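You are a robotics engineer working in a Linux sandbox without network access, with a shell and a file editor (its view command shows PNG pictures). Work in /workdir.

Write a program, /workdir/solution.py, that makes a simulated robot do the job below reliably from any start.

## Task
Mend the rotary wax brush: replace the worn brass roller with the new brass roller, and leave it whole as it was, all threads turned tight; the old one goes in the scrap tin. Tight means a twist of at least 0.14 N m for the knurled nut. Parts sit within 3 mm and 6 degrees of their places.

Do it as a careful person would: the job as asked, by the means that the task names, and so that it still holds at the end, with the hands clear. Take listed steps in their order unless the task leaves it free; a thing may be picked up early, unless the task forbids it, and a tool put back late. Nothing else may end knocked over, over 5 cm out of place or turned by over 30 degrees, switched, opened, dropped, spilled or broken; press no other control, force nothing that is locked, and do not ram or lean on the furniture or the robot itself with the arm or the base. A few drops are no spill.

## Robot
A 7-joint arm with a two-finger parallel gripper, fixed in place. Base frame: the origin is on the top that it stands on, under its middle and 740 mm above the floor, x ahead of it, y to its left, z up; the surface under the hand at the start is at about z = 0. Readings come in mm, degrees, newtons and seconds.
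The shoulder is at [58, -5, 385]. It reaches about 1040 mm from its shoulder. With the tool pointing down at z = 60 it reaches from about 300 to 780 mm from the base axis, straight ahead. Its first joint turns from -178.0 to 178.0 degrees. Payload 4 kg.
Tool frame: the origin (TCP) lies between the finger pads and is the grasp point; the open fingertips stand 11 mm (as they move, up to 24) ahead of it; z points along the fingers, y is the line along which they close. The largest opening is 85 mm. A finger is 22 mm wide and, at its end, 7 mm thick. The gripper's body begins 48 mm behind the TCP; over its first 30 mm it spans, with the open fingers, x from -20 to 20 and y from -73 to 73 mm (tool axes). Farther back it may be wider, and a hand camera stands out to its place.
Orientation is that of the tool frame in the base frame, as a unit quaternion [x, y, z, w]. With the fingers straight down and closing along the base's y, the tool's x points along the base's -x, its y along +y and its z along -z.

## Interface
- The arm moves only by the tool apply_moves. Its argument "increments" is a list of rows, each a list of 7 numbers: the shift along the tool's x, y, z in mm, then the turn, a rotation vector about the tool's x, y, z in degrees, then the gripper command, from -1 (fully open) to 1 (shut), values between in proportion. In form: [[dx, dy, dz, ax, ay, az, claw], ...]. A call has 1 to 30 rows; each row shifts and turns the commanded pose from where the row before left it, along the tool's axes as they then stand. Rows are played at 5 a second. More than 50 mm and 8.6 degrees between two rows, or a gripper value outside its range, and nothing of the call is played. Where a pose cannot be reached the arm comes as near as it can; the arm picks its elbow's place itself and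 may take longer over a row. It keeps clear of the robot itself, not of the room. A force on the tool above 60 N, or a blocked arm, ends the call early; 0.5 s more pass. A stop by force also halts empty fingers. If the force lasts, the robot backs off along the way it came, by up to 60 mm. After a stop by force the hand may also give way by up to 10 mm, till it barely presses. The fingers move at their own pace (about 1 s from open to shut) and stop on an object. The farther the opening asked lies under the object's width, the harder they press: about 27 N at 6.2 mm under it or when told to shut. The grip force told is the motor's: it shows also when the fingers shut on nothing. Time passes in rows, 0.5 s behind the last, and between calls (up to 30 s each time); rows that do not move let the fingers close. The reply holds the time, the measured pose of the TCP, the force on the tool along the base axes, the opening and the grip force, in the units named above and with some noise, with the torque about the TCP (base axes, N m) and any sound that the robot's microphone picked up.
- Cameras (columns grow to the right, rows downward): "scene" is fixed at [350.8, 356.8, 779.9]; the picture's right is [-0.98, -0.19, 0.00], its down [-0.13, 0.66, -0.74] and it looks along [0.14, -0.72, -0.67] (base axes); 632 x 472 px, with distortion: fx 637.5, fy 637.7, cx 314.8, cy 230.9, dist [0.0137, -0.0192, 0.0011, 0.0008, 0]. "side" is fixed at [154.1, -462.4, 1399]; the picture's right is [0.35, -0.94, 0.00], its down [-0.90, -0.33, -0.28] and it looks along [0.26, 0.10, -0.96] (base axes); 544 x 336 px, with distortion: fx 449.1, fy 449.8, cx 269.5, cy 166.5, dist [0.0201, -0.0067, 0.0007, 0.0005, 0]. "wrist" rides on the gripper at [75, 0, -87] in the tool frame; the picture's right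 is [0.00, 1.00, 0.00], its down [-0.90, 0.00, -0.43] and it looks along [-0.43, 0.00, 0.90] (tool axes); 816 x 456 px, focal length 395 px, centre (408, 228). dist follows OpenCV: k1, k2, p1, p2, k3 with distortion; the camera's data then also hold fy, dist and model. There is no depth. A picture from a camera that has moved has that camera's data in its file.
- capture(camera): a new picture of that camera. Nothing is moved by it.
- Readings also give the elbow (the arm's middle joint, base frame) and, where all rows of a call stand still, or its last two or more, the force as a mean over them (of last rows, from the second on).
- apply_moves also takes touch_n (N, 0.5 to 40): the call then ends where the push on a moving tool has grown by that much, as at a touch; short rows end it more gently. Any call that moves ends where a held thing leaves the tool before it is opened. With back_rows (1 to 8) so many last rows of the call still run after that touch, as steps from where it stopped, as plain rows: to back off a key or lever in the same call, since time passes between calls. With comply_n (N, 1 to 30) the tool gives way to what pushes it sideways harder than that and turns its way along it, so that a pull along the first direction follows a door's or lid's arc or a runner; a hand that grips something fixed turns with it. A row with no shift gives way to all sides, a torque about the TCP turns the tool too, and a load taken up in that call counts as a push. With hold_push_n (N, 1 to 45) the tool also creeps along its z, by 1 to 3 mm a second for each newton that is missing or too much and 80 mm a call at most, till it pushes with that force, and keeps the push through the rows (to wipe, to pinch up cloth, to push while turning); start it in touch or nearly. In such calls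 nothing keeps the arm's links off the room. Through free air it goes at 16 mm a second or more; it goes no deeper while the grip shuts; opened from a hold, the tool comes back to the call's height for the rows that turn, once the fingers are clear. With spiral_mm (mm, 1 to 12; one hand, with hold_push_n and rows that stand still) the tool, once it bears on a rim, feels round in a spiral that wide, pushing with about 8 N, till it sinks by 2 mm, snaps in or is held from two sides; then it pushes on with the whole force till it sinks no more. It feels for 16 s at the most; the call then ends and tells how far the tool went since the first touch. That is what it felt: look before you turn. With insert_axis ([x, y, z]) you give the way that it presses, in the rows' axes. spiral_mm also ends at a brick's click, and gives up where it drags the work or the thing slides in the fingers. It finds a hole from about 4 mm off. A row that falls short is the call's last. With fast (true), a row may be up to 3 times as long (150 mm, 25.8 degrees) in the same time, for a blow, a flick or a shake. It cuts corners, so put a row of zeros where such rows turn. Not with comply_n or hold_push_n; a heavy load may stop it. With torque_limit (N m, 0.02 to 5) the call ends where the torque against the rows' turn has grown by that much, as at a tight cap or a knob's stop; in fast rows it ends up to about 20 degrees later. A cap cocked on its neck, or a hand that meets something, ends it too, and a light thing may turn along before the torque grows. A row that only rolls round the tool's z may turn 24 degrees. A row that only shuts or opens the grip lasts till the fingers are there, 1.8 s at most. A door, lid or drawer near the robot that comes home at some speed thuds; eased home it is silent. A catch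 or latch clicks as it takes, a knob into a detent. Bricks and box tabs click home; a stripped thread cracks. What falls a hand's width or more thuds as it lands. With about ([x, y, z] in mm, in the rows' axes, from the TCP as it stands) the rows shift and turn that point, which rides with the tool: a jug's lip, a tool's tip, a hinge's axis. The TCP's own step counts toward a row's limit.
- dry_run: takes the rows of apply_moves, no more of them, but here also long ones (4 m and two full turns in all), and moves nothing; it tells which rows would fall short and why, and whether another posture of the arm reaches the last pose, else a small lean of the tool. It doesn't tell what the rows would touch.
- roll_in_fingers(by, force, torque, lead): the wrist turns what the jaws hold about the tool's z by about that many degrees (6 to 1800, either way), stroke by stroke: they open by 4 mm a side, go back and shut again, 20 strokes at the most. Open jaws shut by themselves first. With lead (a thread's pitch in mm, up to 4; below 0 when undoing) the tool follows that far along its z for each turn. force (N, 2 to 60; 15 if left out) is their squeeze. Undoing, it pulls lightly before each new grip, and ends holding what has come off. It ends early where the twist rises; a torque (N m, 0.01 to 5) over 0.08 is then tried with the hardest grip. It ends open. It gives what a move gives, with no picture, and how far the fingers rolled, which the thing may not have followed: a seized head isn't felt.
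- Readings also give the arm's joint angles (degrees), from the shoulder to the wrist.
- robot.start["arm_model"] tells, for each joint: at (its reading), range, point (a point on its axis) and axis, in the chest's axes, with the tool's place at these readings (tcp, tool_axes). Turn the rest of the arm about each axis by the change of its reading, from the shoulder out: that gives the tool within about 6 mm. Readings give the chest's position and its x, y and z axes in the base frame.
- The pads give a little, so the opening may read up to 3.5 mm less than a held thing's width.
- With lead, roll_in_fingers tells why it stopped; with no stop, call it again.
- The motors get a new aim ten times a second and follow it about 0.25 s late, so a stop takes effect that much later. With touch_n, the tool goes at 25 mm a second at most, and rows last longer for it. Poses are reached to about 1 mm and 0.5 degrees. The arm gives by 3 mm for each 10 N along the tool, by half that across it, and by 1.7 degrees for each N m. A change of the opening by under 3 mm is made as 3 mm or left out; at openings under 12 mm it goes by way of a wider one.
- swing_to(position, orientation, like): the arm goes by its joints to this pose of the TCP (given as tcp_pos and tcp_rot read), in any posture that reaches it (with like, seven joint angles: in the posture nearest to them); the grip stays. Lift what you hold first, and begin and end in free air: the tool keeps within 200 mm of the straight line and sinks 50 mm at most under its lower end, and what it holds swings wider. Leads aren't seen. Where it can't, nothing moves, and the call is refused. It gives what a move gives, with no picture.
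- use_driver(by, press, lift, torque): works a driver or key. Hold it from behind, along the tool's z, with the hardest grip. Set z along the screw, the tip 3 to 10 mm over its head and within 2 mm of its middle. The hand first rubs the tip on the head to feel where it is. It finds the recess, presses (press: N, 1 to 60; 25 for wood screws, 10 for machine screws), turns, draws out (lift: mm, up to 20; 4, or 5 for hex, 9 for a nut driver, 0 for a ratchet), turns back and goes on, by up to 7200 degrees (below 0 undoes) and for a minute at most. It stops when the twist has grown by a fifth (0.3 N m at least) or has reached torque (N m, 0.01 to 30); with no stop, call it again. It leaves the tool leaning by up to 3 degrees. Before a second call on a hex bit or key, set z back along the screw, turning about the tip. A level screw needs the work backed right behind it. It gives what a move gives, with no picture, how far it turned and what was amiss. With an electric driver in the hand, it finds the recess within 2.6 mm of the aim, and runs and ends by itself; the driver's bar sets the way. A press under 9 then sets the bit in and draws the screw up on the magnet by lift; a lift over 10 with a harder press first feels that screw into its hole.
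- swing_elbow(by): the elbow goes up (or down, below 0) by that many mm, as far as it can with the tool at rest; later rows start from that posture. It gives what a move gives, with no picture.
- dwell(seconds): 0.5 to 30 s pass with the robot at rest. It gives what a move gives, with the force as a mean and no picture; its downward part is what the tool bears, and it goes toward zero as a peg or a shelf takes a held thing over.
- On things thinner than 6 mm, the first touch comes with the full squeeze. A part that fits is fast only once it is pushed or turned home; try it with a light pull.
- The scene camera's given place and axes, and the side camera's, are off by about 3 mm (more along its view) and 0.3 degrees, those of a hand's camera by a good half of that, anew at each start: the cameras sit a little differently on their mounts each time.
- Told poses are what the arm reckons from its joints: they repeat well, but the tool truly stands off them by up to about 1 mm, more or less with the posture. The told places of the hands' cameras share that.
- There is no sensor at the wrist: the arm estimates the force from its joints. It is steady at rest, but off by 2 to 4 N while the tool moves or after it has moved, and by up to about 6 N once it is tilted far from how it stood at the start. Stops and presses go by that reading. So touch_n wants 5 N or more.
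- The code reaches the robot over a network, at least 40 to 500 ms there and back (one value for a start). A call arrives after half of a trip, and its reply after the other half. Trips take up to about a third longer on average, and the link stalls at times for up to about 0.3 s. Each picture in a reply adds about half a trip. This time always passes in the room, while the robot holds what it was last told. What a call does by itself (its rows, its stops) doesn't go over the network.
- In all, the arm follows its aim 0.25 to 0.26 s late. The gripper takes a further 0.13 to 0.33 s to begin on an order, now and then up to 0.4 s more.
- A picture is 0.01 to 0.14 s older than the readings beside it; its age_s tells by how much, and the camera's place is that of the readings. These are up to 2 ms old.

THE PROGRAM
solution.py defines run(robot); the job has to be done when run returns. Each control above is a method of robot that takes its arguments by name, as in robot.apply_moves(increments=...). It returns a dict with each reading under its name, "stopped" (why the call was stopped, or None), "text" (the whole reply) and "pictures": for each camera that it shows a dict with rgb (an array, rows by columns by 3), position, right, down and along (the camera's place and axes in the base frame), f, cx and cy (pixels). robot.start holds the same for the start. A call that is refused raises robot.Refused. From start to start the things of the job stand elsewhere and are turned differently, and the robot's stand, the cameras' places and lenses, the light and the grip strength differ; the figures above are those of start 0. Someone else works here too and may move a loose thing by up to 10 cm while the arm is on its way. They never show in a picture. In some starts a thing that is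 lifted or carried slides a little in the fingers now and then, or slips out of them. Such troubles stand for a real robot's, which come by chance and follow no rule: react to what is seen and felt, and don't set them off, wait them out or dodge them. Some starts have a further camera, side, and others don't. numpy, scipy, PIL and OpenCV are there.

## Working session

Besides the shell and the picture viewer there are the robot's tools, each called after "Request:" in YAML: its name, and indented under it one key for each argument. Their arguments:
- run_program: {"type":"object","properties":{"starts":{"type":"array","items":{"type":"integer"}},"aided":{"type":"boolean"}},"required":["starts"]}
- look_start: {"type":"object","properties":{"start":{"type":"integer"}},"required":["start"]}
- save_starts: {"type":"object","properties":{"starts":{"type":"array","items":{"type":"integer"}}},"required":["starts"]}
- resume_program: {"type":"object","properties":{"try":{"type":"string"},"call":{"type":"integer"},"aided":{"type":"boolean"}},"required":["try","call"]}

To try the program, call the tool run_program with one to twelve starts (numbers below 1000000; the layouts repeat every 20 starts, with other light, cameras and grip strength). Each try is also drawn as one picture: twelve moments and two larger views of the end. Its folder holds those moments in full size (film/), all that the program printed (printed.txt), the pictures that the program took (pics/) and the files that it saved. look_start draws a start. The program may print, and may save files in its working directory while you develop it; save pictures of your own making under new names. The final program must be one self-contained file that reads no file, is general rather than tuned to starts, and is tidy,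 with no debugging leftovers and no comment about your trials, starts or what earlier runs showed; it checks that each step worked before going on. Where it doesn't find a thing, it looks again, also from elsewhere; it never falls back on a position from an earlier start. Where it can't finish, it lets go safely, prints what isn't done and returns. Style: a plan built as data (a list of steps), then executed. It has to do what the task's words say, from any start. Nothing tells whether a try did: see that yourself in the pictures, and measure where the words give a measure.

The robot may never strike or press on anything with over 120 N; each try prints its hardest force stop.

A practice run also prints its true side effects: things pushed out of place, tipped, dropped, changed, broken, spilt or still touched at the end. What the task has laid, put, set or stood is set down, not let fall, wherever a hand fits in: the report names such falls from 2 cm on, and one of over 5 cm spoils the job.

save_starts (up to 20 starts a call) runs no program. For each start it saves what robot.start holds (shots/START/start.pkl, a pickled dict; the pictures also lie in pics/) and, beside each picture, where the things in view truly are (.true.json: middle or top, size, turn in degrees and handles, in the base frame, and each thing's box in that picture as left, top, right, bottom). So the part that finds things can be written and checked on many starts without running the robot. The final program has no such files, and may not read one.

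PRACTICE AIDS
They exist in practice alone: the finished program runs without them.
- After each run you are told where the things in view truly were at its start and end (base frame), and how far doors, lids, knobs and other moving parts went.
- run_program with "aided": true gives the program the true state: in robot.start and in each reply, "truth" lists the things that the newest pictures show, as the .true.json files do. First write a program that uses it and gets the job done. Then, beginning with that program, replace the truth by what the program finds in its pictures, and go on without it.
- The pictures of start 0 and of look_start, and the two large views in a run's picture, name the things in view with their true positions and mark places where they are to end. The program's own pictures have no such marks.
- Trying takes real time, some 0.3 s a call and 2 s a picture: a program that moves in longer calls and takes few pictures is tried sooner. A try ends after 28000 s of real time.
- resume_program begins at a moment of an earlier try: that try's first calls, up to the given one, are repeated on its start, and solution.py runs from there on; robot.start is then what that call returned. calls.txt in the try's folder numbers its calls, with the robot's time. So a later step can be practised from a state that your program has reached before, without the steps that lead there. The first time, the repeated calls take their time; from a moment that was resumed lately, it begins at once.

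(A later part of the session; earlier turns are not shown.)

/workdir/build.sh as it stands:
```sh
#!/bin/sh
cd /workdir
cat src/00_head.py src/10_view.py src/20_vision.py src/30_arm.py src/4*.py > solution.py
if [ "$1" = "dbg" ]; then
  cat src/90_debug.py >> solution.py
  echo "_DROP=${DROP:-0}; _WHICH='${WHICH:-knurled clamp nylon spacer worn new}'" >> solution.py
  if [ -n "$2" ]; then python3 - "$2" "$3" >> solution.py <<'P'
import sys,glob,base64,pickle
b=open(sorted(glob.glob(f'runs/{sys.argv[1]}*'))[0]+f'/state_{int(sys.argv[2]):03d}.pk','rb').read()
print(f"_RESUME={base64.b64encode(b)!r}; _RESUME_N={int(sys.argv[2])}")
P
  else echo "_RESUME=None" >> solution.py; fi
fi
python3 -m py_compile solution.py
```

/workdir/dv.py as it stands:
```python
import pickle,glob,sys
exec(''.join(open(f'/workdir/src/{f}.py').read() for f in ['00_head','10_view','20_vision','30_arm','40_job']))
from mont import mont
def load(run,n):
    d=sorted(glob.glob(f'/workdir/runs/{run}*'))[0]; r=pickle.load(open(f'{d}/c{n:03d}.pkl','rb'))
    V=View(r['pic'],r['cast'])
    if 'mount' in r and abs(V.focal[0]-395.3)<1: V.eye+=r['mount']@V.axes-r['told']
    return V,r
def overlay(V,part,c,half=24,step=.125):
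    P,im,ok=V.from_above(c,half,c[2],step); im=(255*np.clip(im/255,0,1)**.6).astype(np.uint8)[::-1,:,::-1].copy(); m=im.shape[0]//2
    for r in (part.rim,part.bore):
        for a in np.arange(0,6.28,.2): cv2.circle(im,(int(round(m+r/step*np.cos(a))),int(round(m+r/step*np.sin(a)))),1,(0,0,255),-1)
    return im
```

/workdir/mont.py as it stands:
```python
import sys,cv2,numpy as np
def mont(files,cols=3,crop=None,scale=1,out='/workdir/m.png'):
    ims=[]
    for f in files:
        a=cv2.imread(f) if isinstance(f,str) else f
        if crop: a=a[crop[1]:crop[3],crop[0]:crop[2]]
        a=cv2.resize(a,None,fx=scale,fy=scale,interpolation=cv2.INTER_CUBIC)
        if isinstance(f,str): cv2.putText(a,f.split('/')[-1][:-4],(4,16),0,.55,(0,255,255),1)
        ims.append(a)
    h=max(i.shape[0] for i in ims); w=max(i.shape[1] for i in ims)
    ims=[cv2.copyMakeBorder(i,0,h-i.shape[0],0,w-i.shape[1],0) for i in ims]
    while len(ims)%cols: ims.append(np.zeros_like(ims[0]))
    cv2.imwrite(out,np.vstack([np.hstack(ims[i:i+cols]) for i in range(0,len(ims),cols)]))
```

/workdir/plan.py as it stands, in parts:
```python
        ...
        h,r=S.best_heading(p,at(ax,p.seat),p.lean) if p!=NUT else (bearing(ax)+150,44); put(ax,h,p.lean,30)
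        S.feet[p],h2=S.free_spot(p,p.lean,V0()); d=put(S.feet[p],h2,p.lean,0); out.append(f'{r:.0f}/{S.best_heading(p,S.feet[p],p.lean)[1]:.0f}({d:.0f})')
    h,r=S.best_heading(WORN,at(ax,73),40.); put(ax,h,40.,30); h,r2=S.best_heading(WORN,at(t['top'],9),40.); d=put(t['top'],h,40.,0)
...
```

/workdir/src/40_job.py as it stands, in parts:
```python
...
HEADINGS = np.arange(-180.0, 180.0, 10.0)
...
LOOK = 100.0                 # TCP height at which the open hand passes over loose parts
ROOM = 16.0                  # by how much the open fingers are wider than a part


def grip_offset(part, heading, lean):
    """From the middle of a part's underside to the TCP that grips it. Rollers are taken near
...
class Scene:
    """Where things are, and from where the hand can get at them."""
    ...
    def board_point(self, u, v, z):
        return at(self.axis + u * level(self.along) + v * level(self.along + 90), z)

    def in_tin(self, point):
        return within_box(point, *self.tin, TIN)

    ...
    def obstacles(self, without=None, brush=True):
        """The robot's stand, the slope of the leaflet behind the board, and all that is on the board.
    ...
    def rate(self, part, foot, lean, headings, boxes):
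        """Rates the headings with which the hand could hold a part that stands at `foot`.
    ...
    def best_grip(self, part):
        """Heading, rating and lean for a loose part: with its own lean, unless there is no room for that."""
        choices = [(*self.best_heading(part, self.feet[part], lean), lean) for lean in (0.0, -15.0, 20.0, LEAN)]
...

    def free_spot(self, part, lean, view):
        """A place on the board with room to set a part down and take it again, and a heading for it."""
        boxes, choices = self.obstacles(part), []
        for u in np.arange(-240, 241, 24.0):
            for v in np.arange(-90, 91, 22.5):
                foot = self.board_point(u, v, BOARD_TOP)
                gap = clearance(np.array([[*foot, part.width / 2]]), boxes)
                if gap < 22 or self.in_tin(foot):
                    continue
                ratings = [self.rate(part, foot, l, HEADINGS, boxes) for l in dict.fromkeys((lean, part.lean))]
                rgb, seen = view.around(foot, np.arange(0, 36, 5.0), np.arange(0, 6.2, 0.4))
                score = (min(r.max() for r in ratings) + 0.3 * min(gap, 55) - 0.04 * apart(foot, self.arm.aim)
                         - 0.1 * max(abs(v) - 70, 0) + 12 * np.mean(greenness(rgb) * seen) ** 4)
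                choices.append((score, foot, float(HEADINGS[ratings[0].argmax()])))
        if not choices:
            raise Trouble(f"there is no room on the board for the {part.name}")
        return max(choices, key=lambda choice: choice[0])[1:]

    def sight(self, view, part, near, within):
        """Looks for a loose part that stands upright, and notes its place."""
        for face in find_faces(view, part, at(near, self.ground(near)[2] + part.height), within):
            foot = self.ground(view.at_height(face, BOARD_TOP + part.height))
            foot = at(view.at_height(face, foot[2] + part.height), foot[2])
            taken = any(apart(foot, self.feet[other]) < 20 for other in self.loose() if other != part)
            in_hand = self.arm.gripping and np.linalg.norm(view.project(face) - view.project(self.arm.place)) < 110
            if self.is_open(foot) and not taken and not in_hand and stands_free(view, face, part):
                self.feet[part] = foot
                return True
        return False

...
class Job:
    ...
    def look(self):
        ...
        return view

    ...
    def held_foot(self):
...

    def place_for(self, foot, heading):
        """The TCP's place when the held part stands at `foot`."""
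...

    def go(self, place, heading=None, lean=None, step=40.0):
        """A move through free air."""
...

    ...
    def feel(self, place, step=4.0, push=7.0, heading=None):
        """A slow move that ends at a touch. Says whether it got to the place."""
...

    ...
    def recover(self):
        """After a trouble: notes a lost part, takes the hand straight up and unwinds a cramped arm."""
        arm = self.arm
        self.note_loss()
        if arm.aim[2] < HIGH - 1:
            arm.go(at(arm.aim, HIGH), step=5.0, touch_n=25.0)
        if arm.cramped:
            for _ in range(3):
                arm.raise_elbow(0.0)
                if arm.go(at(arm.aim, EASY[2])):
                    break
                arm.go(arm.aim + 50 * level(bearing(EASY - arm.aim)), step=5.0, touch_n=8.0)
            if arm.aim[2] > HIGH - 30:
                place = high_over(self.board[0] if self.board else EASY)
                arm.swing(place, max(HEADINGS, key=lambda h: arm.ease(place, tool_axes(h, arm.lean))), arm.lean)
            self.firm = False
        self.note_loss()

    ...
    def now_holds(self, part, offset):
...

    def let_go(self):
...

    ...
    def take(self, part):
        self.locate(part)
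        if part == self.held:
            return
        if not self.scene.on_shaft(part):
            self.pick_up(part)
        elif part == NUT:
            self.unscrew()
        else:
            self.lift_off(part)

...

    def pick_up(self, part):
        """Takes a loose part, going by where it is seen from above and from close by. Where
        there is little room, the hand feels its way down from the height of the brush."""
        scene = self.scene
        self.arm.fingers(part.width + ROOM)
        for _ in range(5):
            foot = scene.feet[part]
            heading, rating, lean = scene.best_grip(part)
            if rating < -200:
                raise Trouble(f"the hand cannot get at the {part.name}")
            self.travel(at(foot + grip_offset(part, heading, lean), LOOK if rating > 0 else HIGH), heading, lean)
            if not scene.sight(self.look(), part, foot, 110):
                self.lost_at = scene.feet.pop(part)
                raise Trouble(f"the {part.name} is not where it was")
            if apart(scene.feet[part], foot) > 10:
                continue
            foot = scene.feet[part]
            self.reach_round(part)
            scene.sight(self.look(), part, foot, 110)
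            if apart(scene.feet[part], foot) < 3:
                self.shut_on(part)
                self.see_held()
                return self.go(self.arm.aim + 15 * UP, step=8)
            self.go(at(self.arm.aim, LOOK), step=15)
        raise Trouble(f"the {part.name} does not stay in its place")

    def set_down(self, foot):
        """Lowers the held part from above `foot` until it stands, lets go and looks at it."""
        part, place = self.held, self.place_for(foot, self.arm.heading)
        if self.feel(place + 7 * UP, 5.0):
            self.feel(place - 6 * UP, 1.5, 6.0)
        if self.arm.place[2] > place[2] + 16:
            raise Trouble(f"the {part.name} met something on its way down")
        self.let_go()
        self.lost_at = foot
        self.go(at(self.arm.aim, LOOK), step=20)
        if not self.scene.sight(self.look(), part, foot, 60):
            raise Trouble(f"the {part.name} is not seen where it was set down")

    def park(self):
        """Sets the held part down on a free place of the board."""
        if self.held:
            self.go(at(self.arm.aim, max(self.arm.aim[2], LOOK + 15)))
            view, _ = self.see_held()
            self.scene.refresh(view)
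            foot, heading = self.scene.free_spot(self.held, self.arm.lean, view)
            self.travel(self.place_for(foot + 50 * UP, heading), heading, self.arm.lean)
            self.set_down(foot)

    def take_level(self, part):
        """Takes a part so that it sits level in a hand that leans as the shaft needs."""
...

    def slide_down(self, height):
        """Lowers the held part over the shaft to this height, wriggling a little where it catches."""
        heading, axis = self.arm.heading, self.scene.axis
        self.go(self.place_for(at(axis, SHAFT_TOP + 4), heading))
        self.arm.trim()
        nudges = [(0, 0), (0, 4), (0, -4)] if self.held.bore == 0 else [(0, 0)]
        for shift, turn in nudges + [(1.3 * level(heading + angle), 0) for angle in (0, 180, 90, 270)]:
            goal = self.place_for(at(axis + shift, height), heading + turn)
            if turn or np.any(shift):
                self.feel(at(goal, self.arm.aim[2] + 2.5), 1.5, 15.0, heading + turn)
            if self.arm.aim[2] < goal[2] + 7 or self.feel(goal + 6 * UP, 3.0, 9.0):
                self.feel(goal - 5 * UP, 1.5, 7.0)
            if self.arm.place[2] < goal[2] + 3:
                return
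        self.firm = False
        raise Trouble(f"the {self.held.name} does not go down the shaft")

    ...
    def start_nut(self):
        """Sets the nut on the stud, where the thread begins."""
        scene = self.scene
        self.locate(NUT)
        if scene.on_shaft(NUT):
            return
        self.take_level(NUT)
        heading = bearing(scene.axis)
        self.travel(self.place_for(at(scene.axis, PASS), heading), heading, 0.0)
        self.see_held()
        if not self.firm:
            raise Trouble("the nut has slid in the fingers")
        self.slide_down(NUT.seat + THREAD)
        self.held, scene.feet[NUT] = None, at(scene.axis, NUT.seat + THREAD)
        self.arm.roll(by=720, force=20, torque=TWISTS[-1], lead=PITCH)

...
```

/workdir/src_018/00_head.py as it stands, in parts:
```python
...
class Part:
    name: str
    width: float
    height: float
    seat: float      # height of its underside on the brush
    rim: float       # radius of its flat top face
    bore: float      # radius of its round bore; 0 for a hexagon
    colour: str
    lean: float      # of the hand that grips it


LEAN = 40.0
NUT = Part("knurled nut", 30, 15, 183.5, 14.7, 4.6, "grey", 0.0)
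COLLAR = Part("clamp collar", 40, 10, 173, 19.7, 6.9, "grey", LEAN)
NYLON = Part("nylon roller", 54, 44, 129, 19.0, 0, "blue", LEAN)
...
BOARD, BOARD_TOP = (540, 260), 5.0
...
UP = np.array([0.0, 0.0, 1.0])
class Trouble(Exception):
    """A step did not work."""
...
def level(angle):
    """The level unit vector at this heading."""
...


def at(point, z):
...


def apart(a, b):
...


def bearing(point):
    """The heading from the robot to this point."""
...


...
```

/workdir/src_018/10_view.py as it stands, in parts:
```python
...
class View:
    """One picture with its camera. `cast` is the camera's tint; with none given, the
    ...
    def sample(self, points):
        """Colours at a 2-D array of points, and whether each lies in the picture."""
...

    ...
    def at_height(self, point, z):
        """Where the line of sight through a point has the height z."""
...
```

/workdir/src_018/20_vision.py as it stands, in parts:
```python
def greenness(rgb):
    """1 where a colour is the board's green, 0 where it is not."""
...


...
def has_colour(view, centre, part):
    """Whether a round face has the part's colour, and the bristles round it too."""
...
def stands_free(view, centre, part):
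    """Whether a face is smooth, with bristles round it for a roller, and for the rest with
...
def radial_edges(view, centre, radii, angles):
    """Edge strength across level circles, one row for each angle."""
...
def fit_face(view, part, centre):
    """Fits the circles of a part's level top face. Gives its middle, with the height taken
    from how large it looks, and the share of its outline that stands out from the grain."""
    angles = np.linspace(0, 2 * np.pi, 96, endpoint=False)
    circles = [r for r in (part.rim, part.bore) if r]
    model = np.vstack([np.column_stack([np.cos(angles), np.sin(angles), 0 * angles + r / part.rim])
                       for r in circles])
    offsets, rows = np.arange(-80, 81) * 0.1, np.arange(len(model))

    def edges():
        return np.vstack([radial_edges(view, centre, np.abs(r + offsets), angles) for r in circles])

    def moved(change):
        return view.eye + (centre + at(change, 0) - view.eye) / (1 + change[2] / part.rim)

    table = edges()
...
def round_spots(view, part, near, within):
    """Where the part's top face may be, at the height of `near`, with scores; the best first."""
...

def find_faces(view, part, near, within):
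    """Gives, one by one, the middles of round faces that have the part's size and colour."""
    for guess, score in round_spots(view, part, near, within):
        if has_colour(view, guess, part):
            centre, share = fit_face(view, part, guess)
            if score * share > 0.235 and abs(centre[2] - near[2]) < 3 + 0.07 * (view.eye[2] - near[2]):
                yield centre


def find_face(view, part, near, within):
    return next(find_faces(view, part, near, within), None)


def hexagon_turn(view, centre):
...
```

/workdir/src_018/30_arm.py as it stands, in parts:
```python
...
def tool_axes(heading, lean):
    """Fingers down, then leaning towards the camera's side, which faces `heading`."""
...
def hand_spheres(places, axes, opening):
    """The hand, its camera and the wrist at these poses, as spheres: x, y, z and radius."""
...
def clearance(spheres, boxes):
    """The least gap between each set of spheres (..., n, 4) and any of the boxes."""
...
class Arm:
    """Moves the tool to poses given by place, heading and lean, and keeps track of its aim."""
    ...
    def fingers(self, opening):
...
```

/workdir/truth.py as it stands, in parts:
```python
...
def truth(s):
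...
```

```bash
cd /workdir && python3 - <<'E'
p='src/00_head.py'; s=open(p).read()
s=s.replace('''    lean: float      # of the hand that grips it
''','''    lean: float      # of the hand that grips it
    boss: float = 0.0    # by how much the ring round its bore stands above the face
''')
s=s.replace('''COLLAR = Part(''','''UPTURNED = Part("knurled nut, upside down", 30, 11, 0, 14.7, 8.0, "grey", 0.0, 4.0)
COLLAR = Part(''',1)
open(p,'w').write(s)
p='src/20_vision.py'; s=open(p).read()
s=s.replace('''    circles = [r for r in (part.rim, part.bore) if r]
''','''    circles = [(r, centre_up * UP) for r, centre_up in ((part.rim, 0.0), (part.bore, part.boss)) if r]
'''.replace('centre_up','rise'))
s=s.replace('''                       for r in circles])
    offsets''','''                       for r, _ in circles])
    offsets''')
s=s.replace("radial_edges(view, centre, np.abs(r + offsets), angles) for r in circles","radial_edges(view, centre + rise, np.abs(r + offsets), angles) for r, rise in circles")
open(p,'w').write(s)
E
cat > up.py <<'E'
from dv import *
from multiprocessing import Pool
import dataclasses
def one(f):
    d=pickle.load(open(f,'rb'))
    x=[x for x in d['truth'] or [] if x['name']=='knurled nut' and 'centre' in x and x['centre'][2]<100]
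    if not x or 10<x[0]['tilt']<170 or d['cast'] is None: return None
    x=x[0]; V=View(d['pic'],d['cast']); V.eye+=d['mount']@V.axes-d['told']
    foot=np.array(x['centre'],float)-7.5*UP; dist=np.linalg.norm(V.eye-foot)
    if dist>420 or not V.sample(foot[None,None])[1].all(): return None
    if x['tilt']<10 and not re.search('nut',d['step']): return None
    best=(0,0,np.zeros(3),False)
    for g,sc in round_spots(V,UPTURNED,foot+11*UP,12)[:3]:
        c,sh=fit_face(V,UPTURNED,g)
        if sh>best[0]: best=(sh,sc,np.r_[V.at_height(c,foot[2]+11)[:2]-foot[:2],c[2]-foot[2]-11],stands_free(V,c,UPTURNED))
    n=find_face(V,NUT,foot+15*UP,12)
    return f,x['tilt']>90,dist,*best,None if n is None else np.linalg.norm((V.at_height(n,foot[2]+15)-foot)[:2]),d['held']
import re
if __name__=='__main__':
    R=[r for r in Pool(8).map(one,sorted(glob.glob('runs/01[3-9]*/c*.pkl')),50) if r]
    pickle.dump(R,open('/tmp/up.pk','wb'))
    for r in R:
        if r[1]: print(r[0][5:],round(r[2]),'share %.2f score %.2f'%r[3:5],r[5].round(1),r[6],'asNUT',r[7] and round(r[7],1),r[8] and 'held')
    for lo,hi in((0,150),(150,230),(230,420)):
        a=np.array([r[3] for r in R if not r[1] and lo<r[2]<=hi]); print('upright',lo,hi,len(a),np.percentile(a,[50,90,99,100]).round(2))
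E
OMP_NUM_THREADS=1 python3 up.py
```

```text
015_start7/c045.pkl 386 share 0.82 score 0.65 [-0.4  1.3 15. ] True asNUT 1.7 None
015_start7/c054.pkl 353 share 0.81 score 0.62 [-0.6  1.4 13.5] True asNUT None None
015_start7/c063.pkl 414 share 0.00 score 0.00 [0. 0. 0.] False asNUT None held
018_start71/c047.pkl 410 share 0.78 score 0.72 [ 1.5  1.7 22.8] False asNUT 1.6 None
018_start71/c057.pkl 382 share 0.71 score 0.72 [ 0.4  0.6 11.1] True asNUT 2.2 None
018_start71/c065.pkl 394 share 0.78 score 0.73 [ 1.4  1.1 27.1] True asNUT 1.2 held
018_start71/c077.pkl 353 share 0.72 score 0.71 [0.9 0.9 9.4] True asNUT 1.1 None
018_start71/c084.pkl 404 share 0.74 score 0.74 [ 1.6  1.5 22.2] True asNUT None held
018_start71/c096.pkl 347 share 0.72 score 0.70 [1.  1.1 8.9] True asNUT 3.5 None
018_start71/c105.pkl 395 share 0.76 score 0.72 [ 1.5  1.6 23.8] True asNUT 4.1 held
018_start71/c148.pkl 285 share 0.65 score 0.67 [-0.2  2.1  8.8] True asNUT 5.1 None
018_start71/c195.pkl 397 share 0.72 score 0.72 [ 2.1  1.8 27.4] True asNUT None held
018_start71/c202.pkl 379 share 0.77 score 0.70 [ 0.5  1.1 10.6] True asNUT 2.9 None
018_start71/c217.pkl 405 share 0.70 score 0.72 [0.8 1.1 8.9] True asNUT 1.7 held
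018_start71/c227.pkl 376 share 0.76 score 0.70 [0.7 0.9 8.5] True asNUT None None
018_start71/c241.pkl 397 share 0.72 score 0.69 [ 0.8  1.1 11.1] True asNUT None held
018_start71/c250.pkl 379 share 0.72 score 0.70 [0.7 0.9 8.8] True asNUT 1.8 None
019_start71/c258.pkl 357 share 0.86 score 0.76 [ 0.1 -0.1  9.7] True asNUT 0.4 None
019_start71/c262.pkl 136 share 0.76 score 0.64 [0.9 0.4 3.9] True asNUT 3.6 None
019_start71/c266.pkl 358 share 0.86 score 0.77 [ 0.3 -0.2  9.3] False asNUT 0.3 None
019_start71/c277.pkl 356 share 0.78 score 0.76 [ 0.2 -0.4  8.2] True asNUT 0.5 None
019_start71/c281.pkl 135 share 0.78 score 0.65 [1.  0.6 4.4] True asNUT 3.8 None
019_start71/c285.pkl 358 share 0.85 score 0.79 [ 0.4 -0.   9.8] False asNUT 0.2 None
019_start71/c289.pkl 136 share 0.73 score 0.66 [1.  0.4 4.1] True asNUT 3.6 None
019_start71/c291.pkl 137 share 0.70 score 0.57 [1.7 0.6 4.7] True asNUT 3.4 held
019_start71/c294.pkl 137 share 0.82 score 0.56 [ 0.1 -0.3  0.9] False asNUT 2.3 held
019_start71/c296.pkl 137 share 0.81 score 0.60 [0.5 0.6 0.5] False asNUT 3.1 held
019_start71/c304.pkl 197 share 0.77 score 0.65 [0.8 0.8 8.4] True asNUT 0.5 None
019_start71/c307.pkl 196 share 0.74 score 0.65 [0.7 0.4 8.7] True asNUT 0.2 None
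019_start71/c310.pkl 136 share 0.76 score 0.60 [1.2 0.2 0.7] True asNUT 4.6 None
019_start71/c313.pkl 198 share 0.80 score 0.65 [1.  0.3 8.6] True asNUT 0.5 None
019_start71/c316.pkl 137 share 0.76 score 0.58 [1.3 0.8 4.5] True asNUT 3.2 None
019_start71/c318.pkl 137 share 0.68 score 0.57 [1.6 0.6 4.2] True asNUT None held
019_start71/c320.pkl 137 share 0.83 score 0.57 [ 0.3 -0.3  1.4] True asNUT None held
019_start71/c322.pkl 137 share 0.82 score 0.62 [ 0.8 -0.2  0.6] False asNUT 3.1 held
019_start71/c329.pkl 198 share 0.77 score 0.65 [1.5 0.5 9. ] True asNUT 1.0 None
019_start71/c332.pkl 198 share 0.76 score 0.65 [1.4 0.4 8.9] True asNUT 0.9 None
019_start71/c335.pkl 137 share 0.75 score 0.60 [1.5 0.7 4.3] True asNUT None None
019_start71/c337.pkl 137 share 0.79 score 0.58 [1.  0.2 0.9] True asNUT None held
019_start71/c339.pkl 137 share 0.80 score 0.58 [ 0.5 -0.1  1.1] True asNUT None held
019_start71/c341.pkl 138 share 0.76 score 0.60 [1.1 0.6 0.7] True asNUT 3.7 held
019_start71/c348.pkl 198 share 0.75 score 0.66 [0.6 0.5 8.3] True asNUT 0.2 None
019_start71/c354.pkl 197 share 0.78 score 0.64 [0.7 0.1 9. ] True asNUT 0.3 None
019_start71/c357.pkl 136 share 0.73 score 0.60 [0.9 0.6 4.3] True asNUT 2.8 None
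019_start71/c360.pkl 200 share 0.73 score 0.65 [0.7 0.6 8.3] True asNUT 0.3 None
019_start71/c363.pkl 137 share 0.74 score 0.61 [0.9 0.7 4.6] True asNUT 3.9 None
019_start71/c367.pkl 197 share 0.74 score 0.66 [0.8 0.5 8.4] True asNUT 0.4 None
019_start71/c370.pkl 135 share 0.78 score 0.60 [0.8 0.7 4.7] True asNUT 3.8 None
019_start71/c373.pkl 198 share 0.76 score 0.66 [0.9 0.5 8.4] True asNUT None None
019_start71/c376.pkl 136 share 0.77 score 0.60 [0.9 0.5 4.8] True asNUT 2.7 None
019_start71/c378.pkl 136 share 0.83 score 0.57 [ 0.5 -0.2  1.2] True asNUT None held
019_start71/c380.pkl 136 share 0.83 score 0.57 [ 0.2 -0.1  1.1] True asNUT None held
019_start71/c382.pkl 137 share 0.77 score 0.59 [ 0.2 -0.4  1.5] False asNUT 2.5 held
019_start71/c389.pkl 197 share 0.73 score 0.66 [ 0.5 -0.   8.3] True asNUT 0.4 None
019_start71/c392.pkl 197 share 0.72 score 0.65 [ 0.4 -0.1  8.8] True asNUT 0.4 None
019_start71/c395.pkl 135 share 0.72 score 0.60 [ 0.8 -0.2  4.6] True asNUT 2.3 None
019_start71/c397.pkl 136 share 0.71 score 0.58 [ 1.2 -0.5  1. ] True asNUT 3.2 held
019_start71/c399.pkl 136 share 0.74 score 0.57 [0.9 0.1 1. ] True asNUT None held
019_start71/c401.pkl 137 share 0.76 score 0.61 [ 0.8 -0.2  1.4] True asNUT 3.1 held
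019_start71/c408.pkl 197 share 0.74 score 0.66 [1.1 0.8 8.1] True asNUT 0.8 None
019_start71/c411.pkl 197 share 0.73 score 0.65 [1.2 0.7 8.3] True asNUT 0.8 None
019_start71/c414.pkl 137 share 0.71 score 0.60 [1.3 0.7 3.8] True asNUT 3.1 None
019_start71/c416.pkl 137 share 0.67 score 0.57 [ 1.  -0.1  4.3] True asNUT None held
019_start71/c418.pkl 137 share 0.77 score 0.56 [ 0.5 -0.4  0.9] True asNUT None held
019_start71/c420.pkl 137 share 0.75 score 0.61 [0.8 0.  0.6] False asNUT 3.2 held
019_start71/c427.pkl 199 share 0.80 score 0.65 [1.3 0.5 8.7] True asNUT 0.9 None
019_start71/c433.pkl 198 share 0.74 score 0.64 [0.9 0.6 8.3] True asNUT 0.5 None
019_start71/c436.pkl 137 share 0.72 score 0.61 [1.  0.7 4.8] True asNUT 3.9 None
019_start71/c440.pkl 198 share 0.76 score 0.66 [1.2 0.6 9.1] True asNUT 0.7 None
019_start71/c443.pkl 136 share 0.75 score 0.62 [ 0.7 -0.1  0.9] True asNUT 4.1 None
019_start71/c445.pkl 136 share 0.80 score 0.58 [1.2 0.3 1. ] True asNUT 4.4 held
019_start71/c447.pkl 137 share 0.84 score 0.58 [ 1.  -0.3  1.2] True asNUT None held
019_start71/c449.pkl 136 share 0.73 score 0.59 [0.8 0.7 4.3] False asNUT 3.6 held
019_start71/c456.pkl 196 share 0.77 score 0.64 [1.3 0.2 8.9] True asNUT 0.8 None
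019_start71/c459.pkl 196 share 0.76 score 0.65 [ 1.5 -0.   8.2] True asNUT 1.1 None
019_start71/c462.pkl 136 share 0.78 score 0.62 [ 1.2 -0.5  1.1] True asNUT 3.2 None
019_start71/c464.pkl 136 share 0.82 score 0.58 [ 1.1 -0.2  0.9] True asNUT None held
019_start71/c466.pkl 137 share 0.83 score 0.58 [1.  0.4 1.1] True asNUT None held
019_start71/c468.pkl 137 share 0.81 score 0.62 [0.7 0.2 1.3] False asNUT 3.1 held
019_start71/c475.pkl 198 share 0.73 score 0.65 [1.1 0.5 9.2] True asNUT 0.6 None
019_start71/c478.pkl 197 share 0.76 score 0.65 [1.1 0.4 8.6] True asNUT 0.6 None
019_start71/c481.pkl 136 share 0.76 score 0.59 [1.3 0.3 5. ] True asNUT 4.1 None
019_start71/c483.pkl 136 share 0.79 score 0.58 [0.8 0.  1.2] True asNUT None held
019_start71/c485.pkl 137 share 0.85 score 0.58 [0.8 0.1 1.2] True asNUT None held
019_start71/c487.pkl 137 share 0.80 score 0.61 [ 0.1 -0.   1.1] True asNUT 2.5 held
019_start71/c494.pkl 197 share 0.71 score 0.63 [0.9 0.4 9. ] True asNUT None None
019_start71/c505.pkl 196 share 0.74 score 0.65 [1.1 0.  8.1] True asNUT 0.5 None
019_start71/c508.pkl 136 share 0.72 score 0.57 [1.2 0.1 4.5] True asNUT None None
019_start71/c510.pkl 136 share 0.77 score 0.59 [1.5 0.2 0.8] True asNUT None held
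019_start71/c512.pkl 137 share 0.70 score 0.57 [ 0.2 -0.1  5.2] False asNUT None held
019_start71/c514.pkl 137 share 0.78 score 0.59 [ 0.8 -0.3  1.2] False asNUT 3.1 held
019_start71/c521.pkl 197 share 0.78 score 0.65 [ 1.1 -0.2  8.8] True asNUT 0.9 None
019_start71/c524.pkl 197 share 0.78 score 0.65 [1.1 0.  8.6] True asNUT 0.7 None
019_start71/c527.pkl 137 share 0.81 score 0.61 [ 1.1 -0.4  1.5] True asNUT 3.1 None
019_start71/c529.pkl 137 share 0.79 score 0.59 [0.6 0.5 1.1] True asNUT None held
019_start71/c542.pkl 195 share 0.76 score 0.65 [0.8 0.7 8.2] True asNUT 0.4 None
019_start71/c545.pkl 135 share 0.76 score 0.61 [1.1 0.7 4.4] True asNUT 4.1 None
019_start71/c548.pkl 197 share 0.76 score 0.65 [0.6 0.7 8.2] True asNUT None None
upright 0 150 206 [0.51 0.55 0.58 0.59]
upright 150 230 159 [0.49 0.52 0.53 0.57]
upright 230 420 1 [0.48 0.48 0.48 0.48]
```

```bash
cd /workdir && cat > up2.py <<'E'
from dv import *
from multiprocessing import Pool
import dataclasses,itertools
R=[r for r in pickle.load(open('/tmp/up.pk','rb')) if r[1]]
def one(a):
    U=dataclasses.replace(UPTURNED,bore=a[0],boss=a[1],height=15-a[1]); out=[]
    for r in R[::2]:
        d=pickle.load(open(r[0],'rb')); x=[x for x in d['truth'] if x['name']=='knurled nut'][0]
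        V=View(d['pic'],d['cast']); V.eye+=d['mount']@V.axes-d['told']; foot=np.array(x['centre'],float)-7.5*UP
        S=round_spots(V,U,foot+U.height*UP,12)
        if not S: continue
        c,sh=fit_face(V,U,S[0][0]); out.append([r[2],sh,*(V.at_height(c,foot[2]+U.height)[:2]-foot[:2]),c[2]-foot[2]-U.height])
    o=np.array(out); return a,[np.median(o[(o[:,0]>lo)&(o[:,0]<hi),1:],0).round(2).tolist() for lo,hi in((0,150),(150,230),(230,420))],o[:,1].min().round(2)
if __name__=='__main__':
    for r in Pool(8).map(one,list(itertools.product((8.3,8.6,9.0),(2,3,4)))): print(*r)
E
OMP_NUM_THREADS=1 python3 up2.py
```

```text
(8.3, 2) [[0.73, 1.6, 0.59, -3.77], [0.77, 1.06, 0.58, -0.54], [0.73, 0.89, 1.34, -0.02]] 0.65
(8.3, 3) [[0.79, 1.39, 0.45, -0.05], [0.81, 0.92, 0.36, 2.64], [0.75, 0.58, 1.0, 2.74]] 0.68
(8.3, 4) [[0.86, 0.79, 0.03, 1.11], [0.84, 0.77, 0.26, 6.54], [0.8, 0.26, 0.83, 6.68]] 0.69
(8.6, 2) [[0.76, 1.6, 0.59, -3.86], [0.79, 0.9, 0.44, -2.6], [0.69, 0.56, 0.76, -9.4]] 0.64
(8.6, 3) [[0.84, 1.13, 0.31, -1.56], [0.89, 0.68, 0.38, 0.55], [0.78, 0.55, 0.88, 0.64]] 0.72
(8.6, 4) [[0.88, 0.41, 0.01, -1.42], [0.95, 0.48, 0.25, 3.2], [0.86, 0.3, 0.68, 3.94]] 0.78
(9.0, 2) [[0.75, 1.68, 0.73, -1.32], [0.84, 0.61, 0.21, -3.93], [0.71, 0.37, 0.74, -12.6]] 0.6
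(9.0, 3) [[0.86, 0.92, 0.17, -2.95], [0.89, 0.5, 0.17, -2.15], [0.77, 0.21, 0.43, -8.23]] 0.71
(9.0, 4) [[0.88, 0.72, 0.01, 0.67], [0.93, 0.29, 0.25, -0.01], [0.85, 0.2, 0.48, 0.72]] 0.77
```

```bash
cd /workdir && python3 - <<'E'
p='src/00_head.py'; s=open(p).read()
s=s.replace('''30, 11, 0, 14.7, 8.0, "grey", 0.0, 4.0)''','''30, 11, 0, 14.7, 9.0, "grey", 0.0, 4.0)''')
s=s.replace('''    boss: float = 0.0    # by how much the ring round its bore stands above the face
''','''    boss: float = 0  # height of a ring on that face; `bore` is then the ring's radius
''')
open(p,'w').write(s)

p='src/20_vision.py'; s=open(p).read()
old=s[s.index('def find_faces'):s.index('def find_face(')]
new='''def find_faces(view, part, near, within):
    """Gives, one by one, the middles of round tops that have the part's size and colour.
    The nut may lie either way up."""
    for shape in (UPTURNED, NUT) if part == NUT else (part,):
        for guess, score in round_spots(view, shape, near - shape.boss * UP, within):
            if has_colour(view, guess, shape):
                centre, share = fit_face(view, shape, guess)
                clear = score * share > 0.235 and (share > 0.69 or not shape.boss)
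                if clear and abs(centre[2] - guess[2]) < 3 + 0.07 * (view.eye[2] - near[2]):
                    yield centre + shape.boss * UP


'''
s=s.replace(old,new)
open(p,'w').write(s)

p='src/40_job.py'; s=open(p).read()
s=s.replace('''ROOM = 16.0                  # by how much the open fingers are wider than a part
''','''ROOM = 16.0                  # by how much the open fingers are wider than a part
QUARTER = (55.0, -35.0)      # leans of the hand before and after a quarter turn
''')
s=s.replace('''    def free_spot(self''','''    def turning_grip(self, part):
        """Heading, rating and lean for a loose part that is to get a quarter turn."""
        rating = np.min([self.rate(part, self.feet[part], lean, HEADINGS, self.obstacles(part)) for lean in QUARTER], 0)
        return float(HEADINGS[rating.argmax()]), float(rating.max()), QUARTER[0]

    def free_spot(self''',1)
s=s.replace("            self.pick_up(part)\n","            self.pick_up(part, self.scene.best_grip)\n")
s=s.replace("    def pick_up(self, part):","    def pick_up(self, part, choose_grip):")
s=s.replace("heading, rating, lean = scene.best_grip(part)","heading, rating, lean = choose_grip(part)")
old=s[s.index('    def set_down(self'):s.index('    def park(self')]
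new='''    def lower(self, foot):
        """Lowers the held part from above `foot` until it stands, and lets go."""
        place = self.place_for(foot, self.arm.heading)
        if self.feel(place + 7 * UP, 5.0):
            self.feel(place - 6 * UP, 1.5, 6.0)
        if self.arm.place[2] > place[2] + 16:
            raise Trouble(f"the {self.held.name} met something on its way down")
        self.let_go()
        self.lost_at = foot

    def set_down(self, foot):
        part = self.held
        self.lower(foot)
        self.go(at(self.arm.aim, LOOK), step=20)
        if not self.scene.sight(self.look(), part, foot, 60):
            raise Trouble(f"the {part.name} is not seen where it was set down")

'''
s=s.replace(old,new)
s=s.replace('''    def slide_down(self''','''    def turn_nut_over(self):
        """Two quarter turns about the line along which the fingers close. In between the nut
        stands on its edge, and the open fingers keep it from rolling away."""
        arm, knurl = self.arm, UPTURNED.height / 2
        self.park()
        self.pick_up(NUT, self.scene.turning_grip)
        foot, from_middle = at(self.held_foot(), BOARD_TOP), self.offset - knurl * UP @ arm.axes
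        before, after = (tool_axes(arm.heading, lean) @ from_middle for lean in QUARTER)

        def quarter_turn(middle):
            self.go(foot + 45 * UP + after, lean=QUARTER[1])
            self.offset = from_middle + middle * UP @ arm.axes

        quarter_turn(NUT.width / 2)
        self.lower(foot)
        self.go(foot + NUT.width / 2 * UP + before, lean=QUARTER[0])
        arm.fingers(NUT.width - 9)
        self.now_holds(NUT, arm.place - foot)
        self.go(arm.aim + 15 * UP, step=8)
        quarter_turn(NUT.height - knurl)
        self.set_down(foot)

    def slide_down(self''',1)
s=s.replace('''        self.take_level(NUT)
        heading = bearing''','''        for _ in range(3):
            view, top = self.take_level(NUT)
            if find_face(view, UPTURNED, top, 6) is None:
                break
            self.turn_nut_over()
        else:
            raise Trouble("the nut stays upside down")
        heading = bearing''')
open(p,'w').write(s)
E
cat > up3.py <<'E'
from dv import *
from truth import truth
for l in QUARTER:
    ax=tool_axes(np.array([0.]),l); 
    fm=(grip_offset(NUT,0,QUARTER[0])-5.5*UP)@tool_axes(0.,QUARTER[0])
    p=(9.5 if l<0 else 5.5)*UP+ax[0]@fm
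    sp=hand_spheres(p[None],ax,30.)[0]; print(l,p.round(1),(sp[:,2]-sp[:,3]).round(0)[:14])
class V0:
    def around(s,c,r,a): return np.full((len(a),len(r),3),[60.,110,80]),np.ones((len(a),len(r)),bool)
rng=np.random.default_rng(0)
for s in range(20):
    T=truth(s); st=pickle.load(open(f'shots/{s}/start.pkl','rb'))
    class R: start=st
    A=Arm(R); ax=at(T['knurled nut']['centre'],0); t=T['scrap tin top']
    S=Scene(A,ax,t['yaw'] if (ax-t['top'])[:2]@level(t['yaw'])[:2]>0 else t['yaw']+180,(np.array(t['top'],float),t['yaw']))
    out=[]
    for k in range(8):
        A.aim=S.board_point(rng.uniform(-200,200),rng.uniform(-150,150),115); A.axes=tool_axes(bearing(A.aim)+rng.uniform(-90,90),0.); A.reply=dict(A.reply,grasp_force=30)
        S.feet.pop(NUT,None); f,h=S.free_spot(NUT,0.,V0()); S.feet[NUT]=f; A.aim=at(f,100); A.axes=tool_axes(h,0.); A.reply=dict(A.reply,grasp_force=0)
        out.append(round(S.turning_grip(NUT)[1]))
    print(s,out)
E
python3 up3.py
cat > up4.py <<'E'
from dv import *
from multiprocessing import Pool
def one(f):
    d=pickle.load(open(f,'rb'))
    if d['truth'] is None: return []
    x=[x for x in d['truth'] if x['name']=='knurled nut' and 'centre' in x]
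    V=View(d['pic'],d['cast']); V.eye+=d['mount']@V.axes-d['told']; out=[]
    Q=[]
    if x and ('nut' in d['step'] or 'axis' in d['step'] or 'brush' in d['step']): Q.append((np.array(x[0]['centre'],float)+7.5*UP,20))
    if 'overviews' in d['who'] and d['axis'] is not None: Q.append((at(d['axis'],20),400))
    for near,w in Q:
        if V.eye[2]-near[2]<40: continue
        F=list(find_faces(V,UPTURNED,near,w)); up=bool(x) and x[0]['tilt']>170
        ok=[apart(V.at_height(c,near[2]),x[0]['centre'])<6 and up for c in F] if x else [False]*len(F)
        out.append((f,w,up,sum(ok),[np.round(c) for c,o in zip(F,ok) if not o]))
    return out
if __name__=='__main__':
    R=sum(Pool(8).map(one,sorted(glob.glob('runs/01[4-9]*/c*.pkl')),50),[])
    print(len(R),'upturned',sum(r[2] for r in R),'found',sum(r[3]>0 for r in R),'false',[(r[0],r[1],r[4]) for r in R if r[4]][:20])
E
time OMP_NUM_THREADS=1 python3 up4.py
```

```text
55.0 [-13.1   0.   24.8] [ 44.  66.  94. 119. 133.  10.   1.   8.  15.  28.  39.  41. 131. 128.]
-35.0 [19.3 -0.  22.6] [ 69. 102. 143. 179. 207.  -5.   2.   4.  14.  35.  52.  55.  82.  34.]
0 [1, -341, -265, 1, 1, -265, 32, -265]
1 [17, -365, 19, 19, -365, 19, 19, 25]
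2 [-318, -318, 1, 1, 1, 1, -265, -318]
3 [-266, -310, 17, -310, -310, 17, 27, -310]
4 [-353, 27, -271, 19, -353, -271, -353, -271]
5 [19, 21, 27, -271, 27, -353, 27, -271]
6 [-265, 0, 32, 1, 0, 1, -318, 0]
7 [25, 24, 26, 26, 24, 24, 25, 29]
8 [13, 14, 12, -331, 13, -298, 29, 15]
9 [25, 27, 19, 27, 26, -378, -280, 25]
10 [-327, -327, -266, 19, 19, -266, -327, -266]
11 [26, 41, 27, -376, 25, 26, -376, 25]
12 [12, 12, 12, -333, 29, -333, -334, 12]
13 [20, -271, -353, -271, 27, 27, 27, 19]
14 [-25, -9, 25, 28, -282, -282, 27, -25]
15 [1, 32, 0, 1, -318, 1, 1, -265]
16 [24, -339, -339, 24, 24, 23, 24, 23]
17 [-344, -259, -344, -123, -4, -259, -124, -3]
18 [-353, 21, -353, -353, -271, 21, -353, -271]
19 [29, 33, -360, 33, 33, 33, -356, 33]
1602 upturned 130 found 103 false []
real	3m6.259s
user	5m38.429s
sys	0m14.411s
```

```bash
cd /workdir && python3 - <<'E'
p='src/40_job.py'; s=open(p).read()
old=s[s.index('    def turning_grip'):s.index('    def sight(self')]
new='''    def turning_grip(self, part):
        """The same for a part that is to get a quarter turn."""
        ratings = [self.rate(part, self.feet[part], lean, HEADINGS, self.obstacles(part)) for lean in QUARTER]
        rating = np.min(ratings, axis=0)
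        return float(HEADINGS[rating.argmax()]), float(rating.max()), QUARTER[0]

    def free_spot(self, part, lean, later, view):
        """A place on the board and a heading to set a part down, with room to take it again
        with the `later` leans."""
        boxes, choices = self.obstacles(part), []
        for u in np.arange(-240, 241, 24.0):
            for v in np.arange(-90, 91, 22.5):
                foot = self.board_point(u, v, BOARD_TOP)
                gap = clearance(np.array([[*foot, part.width / 2]]), boxes)
                if gap < 22 or self.in_tin(foot):
                    continue
                ratings = {each: self.rate(part, foot, each, HEADINGS, boxes) for each in {lean, *later}}
                room = min(ratings[lean].max(), np.min([ratings[each] for each in later], axis=0).max())
                rgb, seen = view.around(foot, np.arange(0, 36, 5.0), np.arange(0, 6.2, 0.4))
                score = (room + 0.3 * min(gap, 55) - 0.04 * apart(foot, self.arm.aim)
                         - 0.1 * max(abs(v) - 70, 0) + 12 * np.mean(greenness(rgb) * seen) ** 4)
                choices.append((score, foot, float(HEADINGS[ratings[lean].argmax()])))
        if not choices:
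            raise Trouble(f"there is no room on the board for the {part.name}")
        return max(choices, key=lambda choice: choice[0])[1:]

'''
s=s.replace(old,new)
s=s.replace("    def park(self):","    def park(self, later=None):")
s=s.replace("self.scene.free_spot(self.held, self.arm.lean, view)","self.scene.free_spot(self.held, self.arm.lean, later or [self.held.lean], view)")
old=s[s.index('    def turn_nut_over'):s.index('    def slide_down')]
new='''    def quarter_turn(self, foot, middle_before, middle_after):
        """Turns the held part above `foot`, about the line along which the fingers close."""
        from_middle = self.offset - middle_before * UP @ self.arm.axes
        self.go(foot + 45 * UP + tool_axes(self.arm.heading, QUARTER[1]) @ from_middle, lean=QUARTER[1])
        self.offset = from_middle + middle_after * UP @ self.arm.axes

    def turn_nut_over(self):
        """Two quarter turns. In between the nut stands on its edge, and the open fingers keep it
        from rolling away. The second grip is further back, so that they end clear of the board."""
        arm, knurl = self.arm, UPTURNED.height / 2
        self.park(QUARTER)
        self.pick_up(NUT, self.scene.turning_grip)
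        foot = at(self.held_foot(), BOARD_TOP)
        self.quarter_turn(foot, knurl, NUT.width / 2)
        self.lower(foot)
        place = foot + grip_offset(NUT, arm.heading, QUARTER[0]) - knurl * level(arm.heading)
        self.go(place + 5 * UP, lean=QUARTER[0])
        self.feel(place)
        arm.fingers(NUT.width - 9)
        self.now_holds(NUT, arm.place - foot)
        self.go(arm.aim + 15 * UP, step=8)
        self.quarter_turn(foot, NUT.width / 2, NUT.height - knurl)
        self.set_down(foot)

'''
s=s.replace(old,new)
open(p,'w').write(s)
E
sed -i 's/S.free_spot(NUT,0.,V0())/S.free_spot(NUT,0.,QUARTER,V0())/; s/range(8)/range(4)/' up3.py; sed -i 's/S.free_spot(p,p.lean,V0())/S.free_spot(p,p.lean,[p.lean],V0())/' plan.py; python3 up3.py | tail -20; ./build.sh dbg 018_start71 250
```

```text
0 [32, 30, 33, 32]
1 [31, 31, 35, 31]
2 [30, 33, 33, 33]
3 [25, 27, 27, 27]
4 [32, 33, 33, 37]
5 [37, 32, 33, 31]
6 [33, 30, 30, 30]
7 [30, 30, 28, 30]
8 [32, 35, 34, 32]
9 [31, 31, 30, 31]
10 [29, 27, 33, 31]
11 [32, 41, 31, 42]
12 [29, 27, 29, 29]
13 [32, 33, 32, 32]
14 [27, 28, 25, 24]
15 [33, 33, 33, 33]
16 [30, 30, 32, 33]
17 [31, 32, 35, 33]
18 [31, 33, 32, 35]
19 [30, 30, 33, 30]
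```

Request:
resume_program:
  try: "018_start71"
  call: 250
  aided: true

```text
start 71: the program ran to its end; ended at 954 s after 108 calls; force stops 0; side effects: none; picture: runs/020_start71/film.png
truly, at the start (base frame, mm): new brass roller middle [320.0, -112.0, 27.0], turned -53.0 degrees; brush spacer middle [481.0, -184.0, 123.0], turned 135.0 degrees; nylon roller middle [481.0, -184.0, 151.0], turned 135.0 degrees; clamp collar middle [481.0, -184.0, 178.0], turned 135.0 degrees; knurled nut middle [481.0, -184.0, 191.0], turned 135.0 degrees; worn brass roller middle [481.0, -184.0, 95.0], turned 135.0 degrees; scrap tin top [622.0, -311.0, 9.0], turned 135.0 degrees; wax brush leaflet middle [276.0, -413.0, 133.0], turned 136.0 degrees; brush handle middle [481.0, -184.0, 102.0], turned 135.0 degrees; brush work board middle [481.0, -184.0, 27.0], turned 135.0 degrees
truly, at the end (base frame, mm): new brass roller middle [481.0, -184.0, 95.0], turned 137.0 degrees; brush spacer middle [481.0, -184.0, 123.0], turned 136.0 degrees; nylon roller middle [481.0, -184.0, 151.0], turned 136.0 degrees; clamp collar middle [481.0, -185.0, 178.0], turned 87.0 degrees; knurled nut middle [481.0, -184.0, 191.0], turned 15.0 degrees; worn brass roller middle [621.0, -311.0, 31.0], turned 96.0 degrees; scrap tin top [622.0, -311.0, 9.0], turned 135.0 degrees; brush handle middle [481.0, -184.0, 102.0], turned 136.0 degrees; brush work board middle [481.0, -184.0, 27.0], turned 135.0 degrees; scrap tin middle [622.0, -311.0, 23.0], turned 135.0 degrees; wax brush leaflet middle [276.0, -413.0, 133.0], turned 136.0 degrees
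   call 258 While trying to screw the nut on tight: the knurled nut is not where it was.
The brush is mended, its nut holds a twist of 0.3 N m and the worn roller is in the tin.
real 632
```

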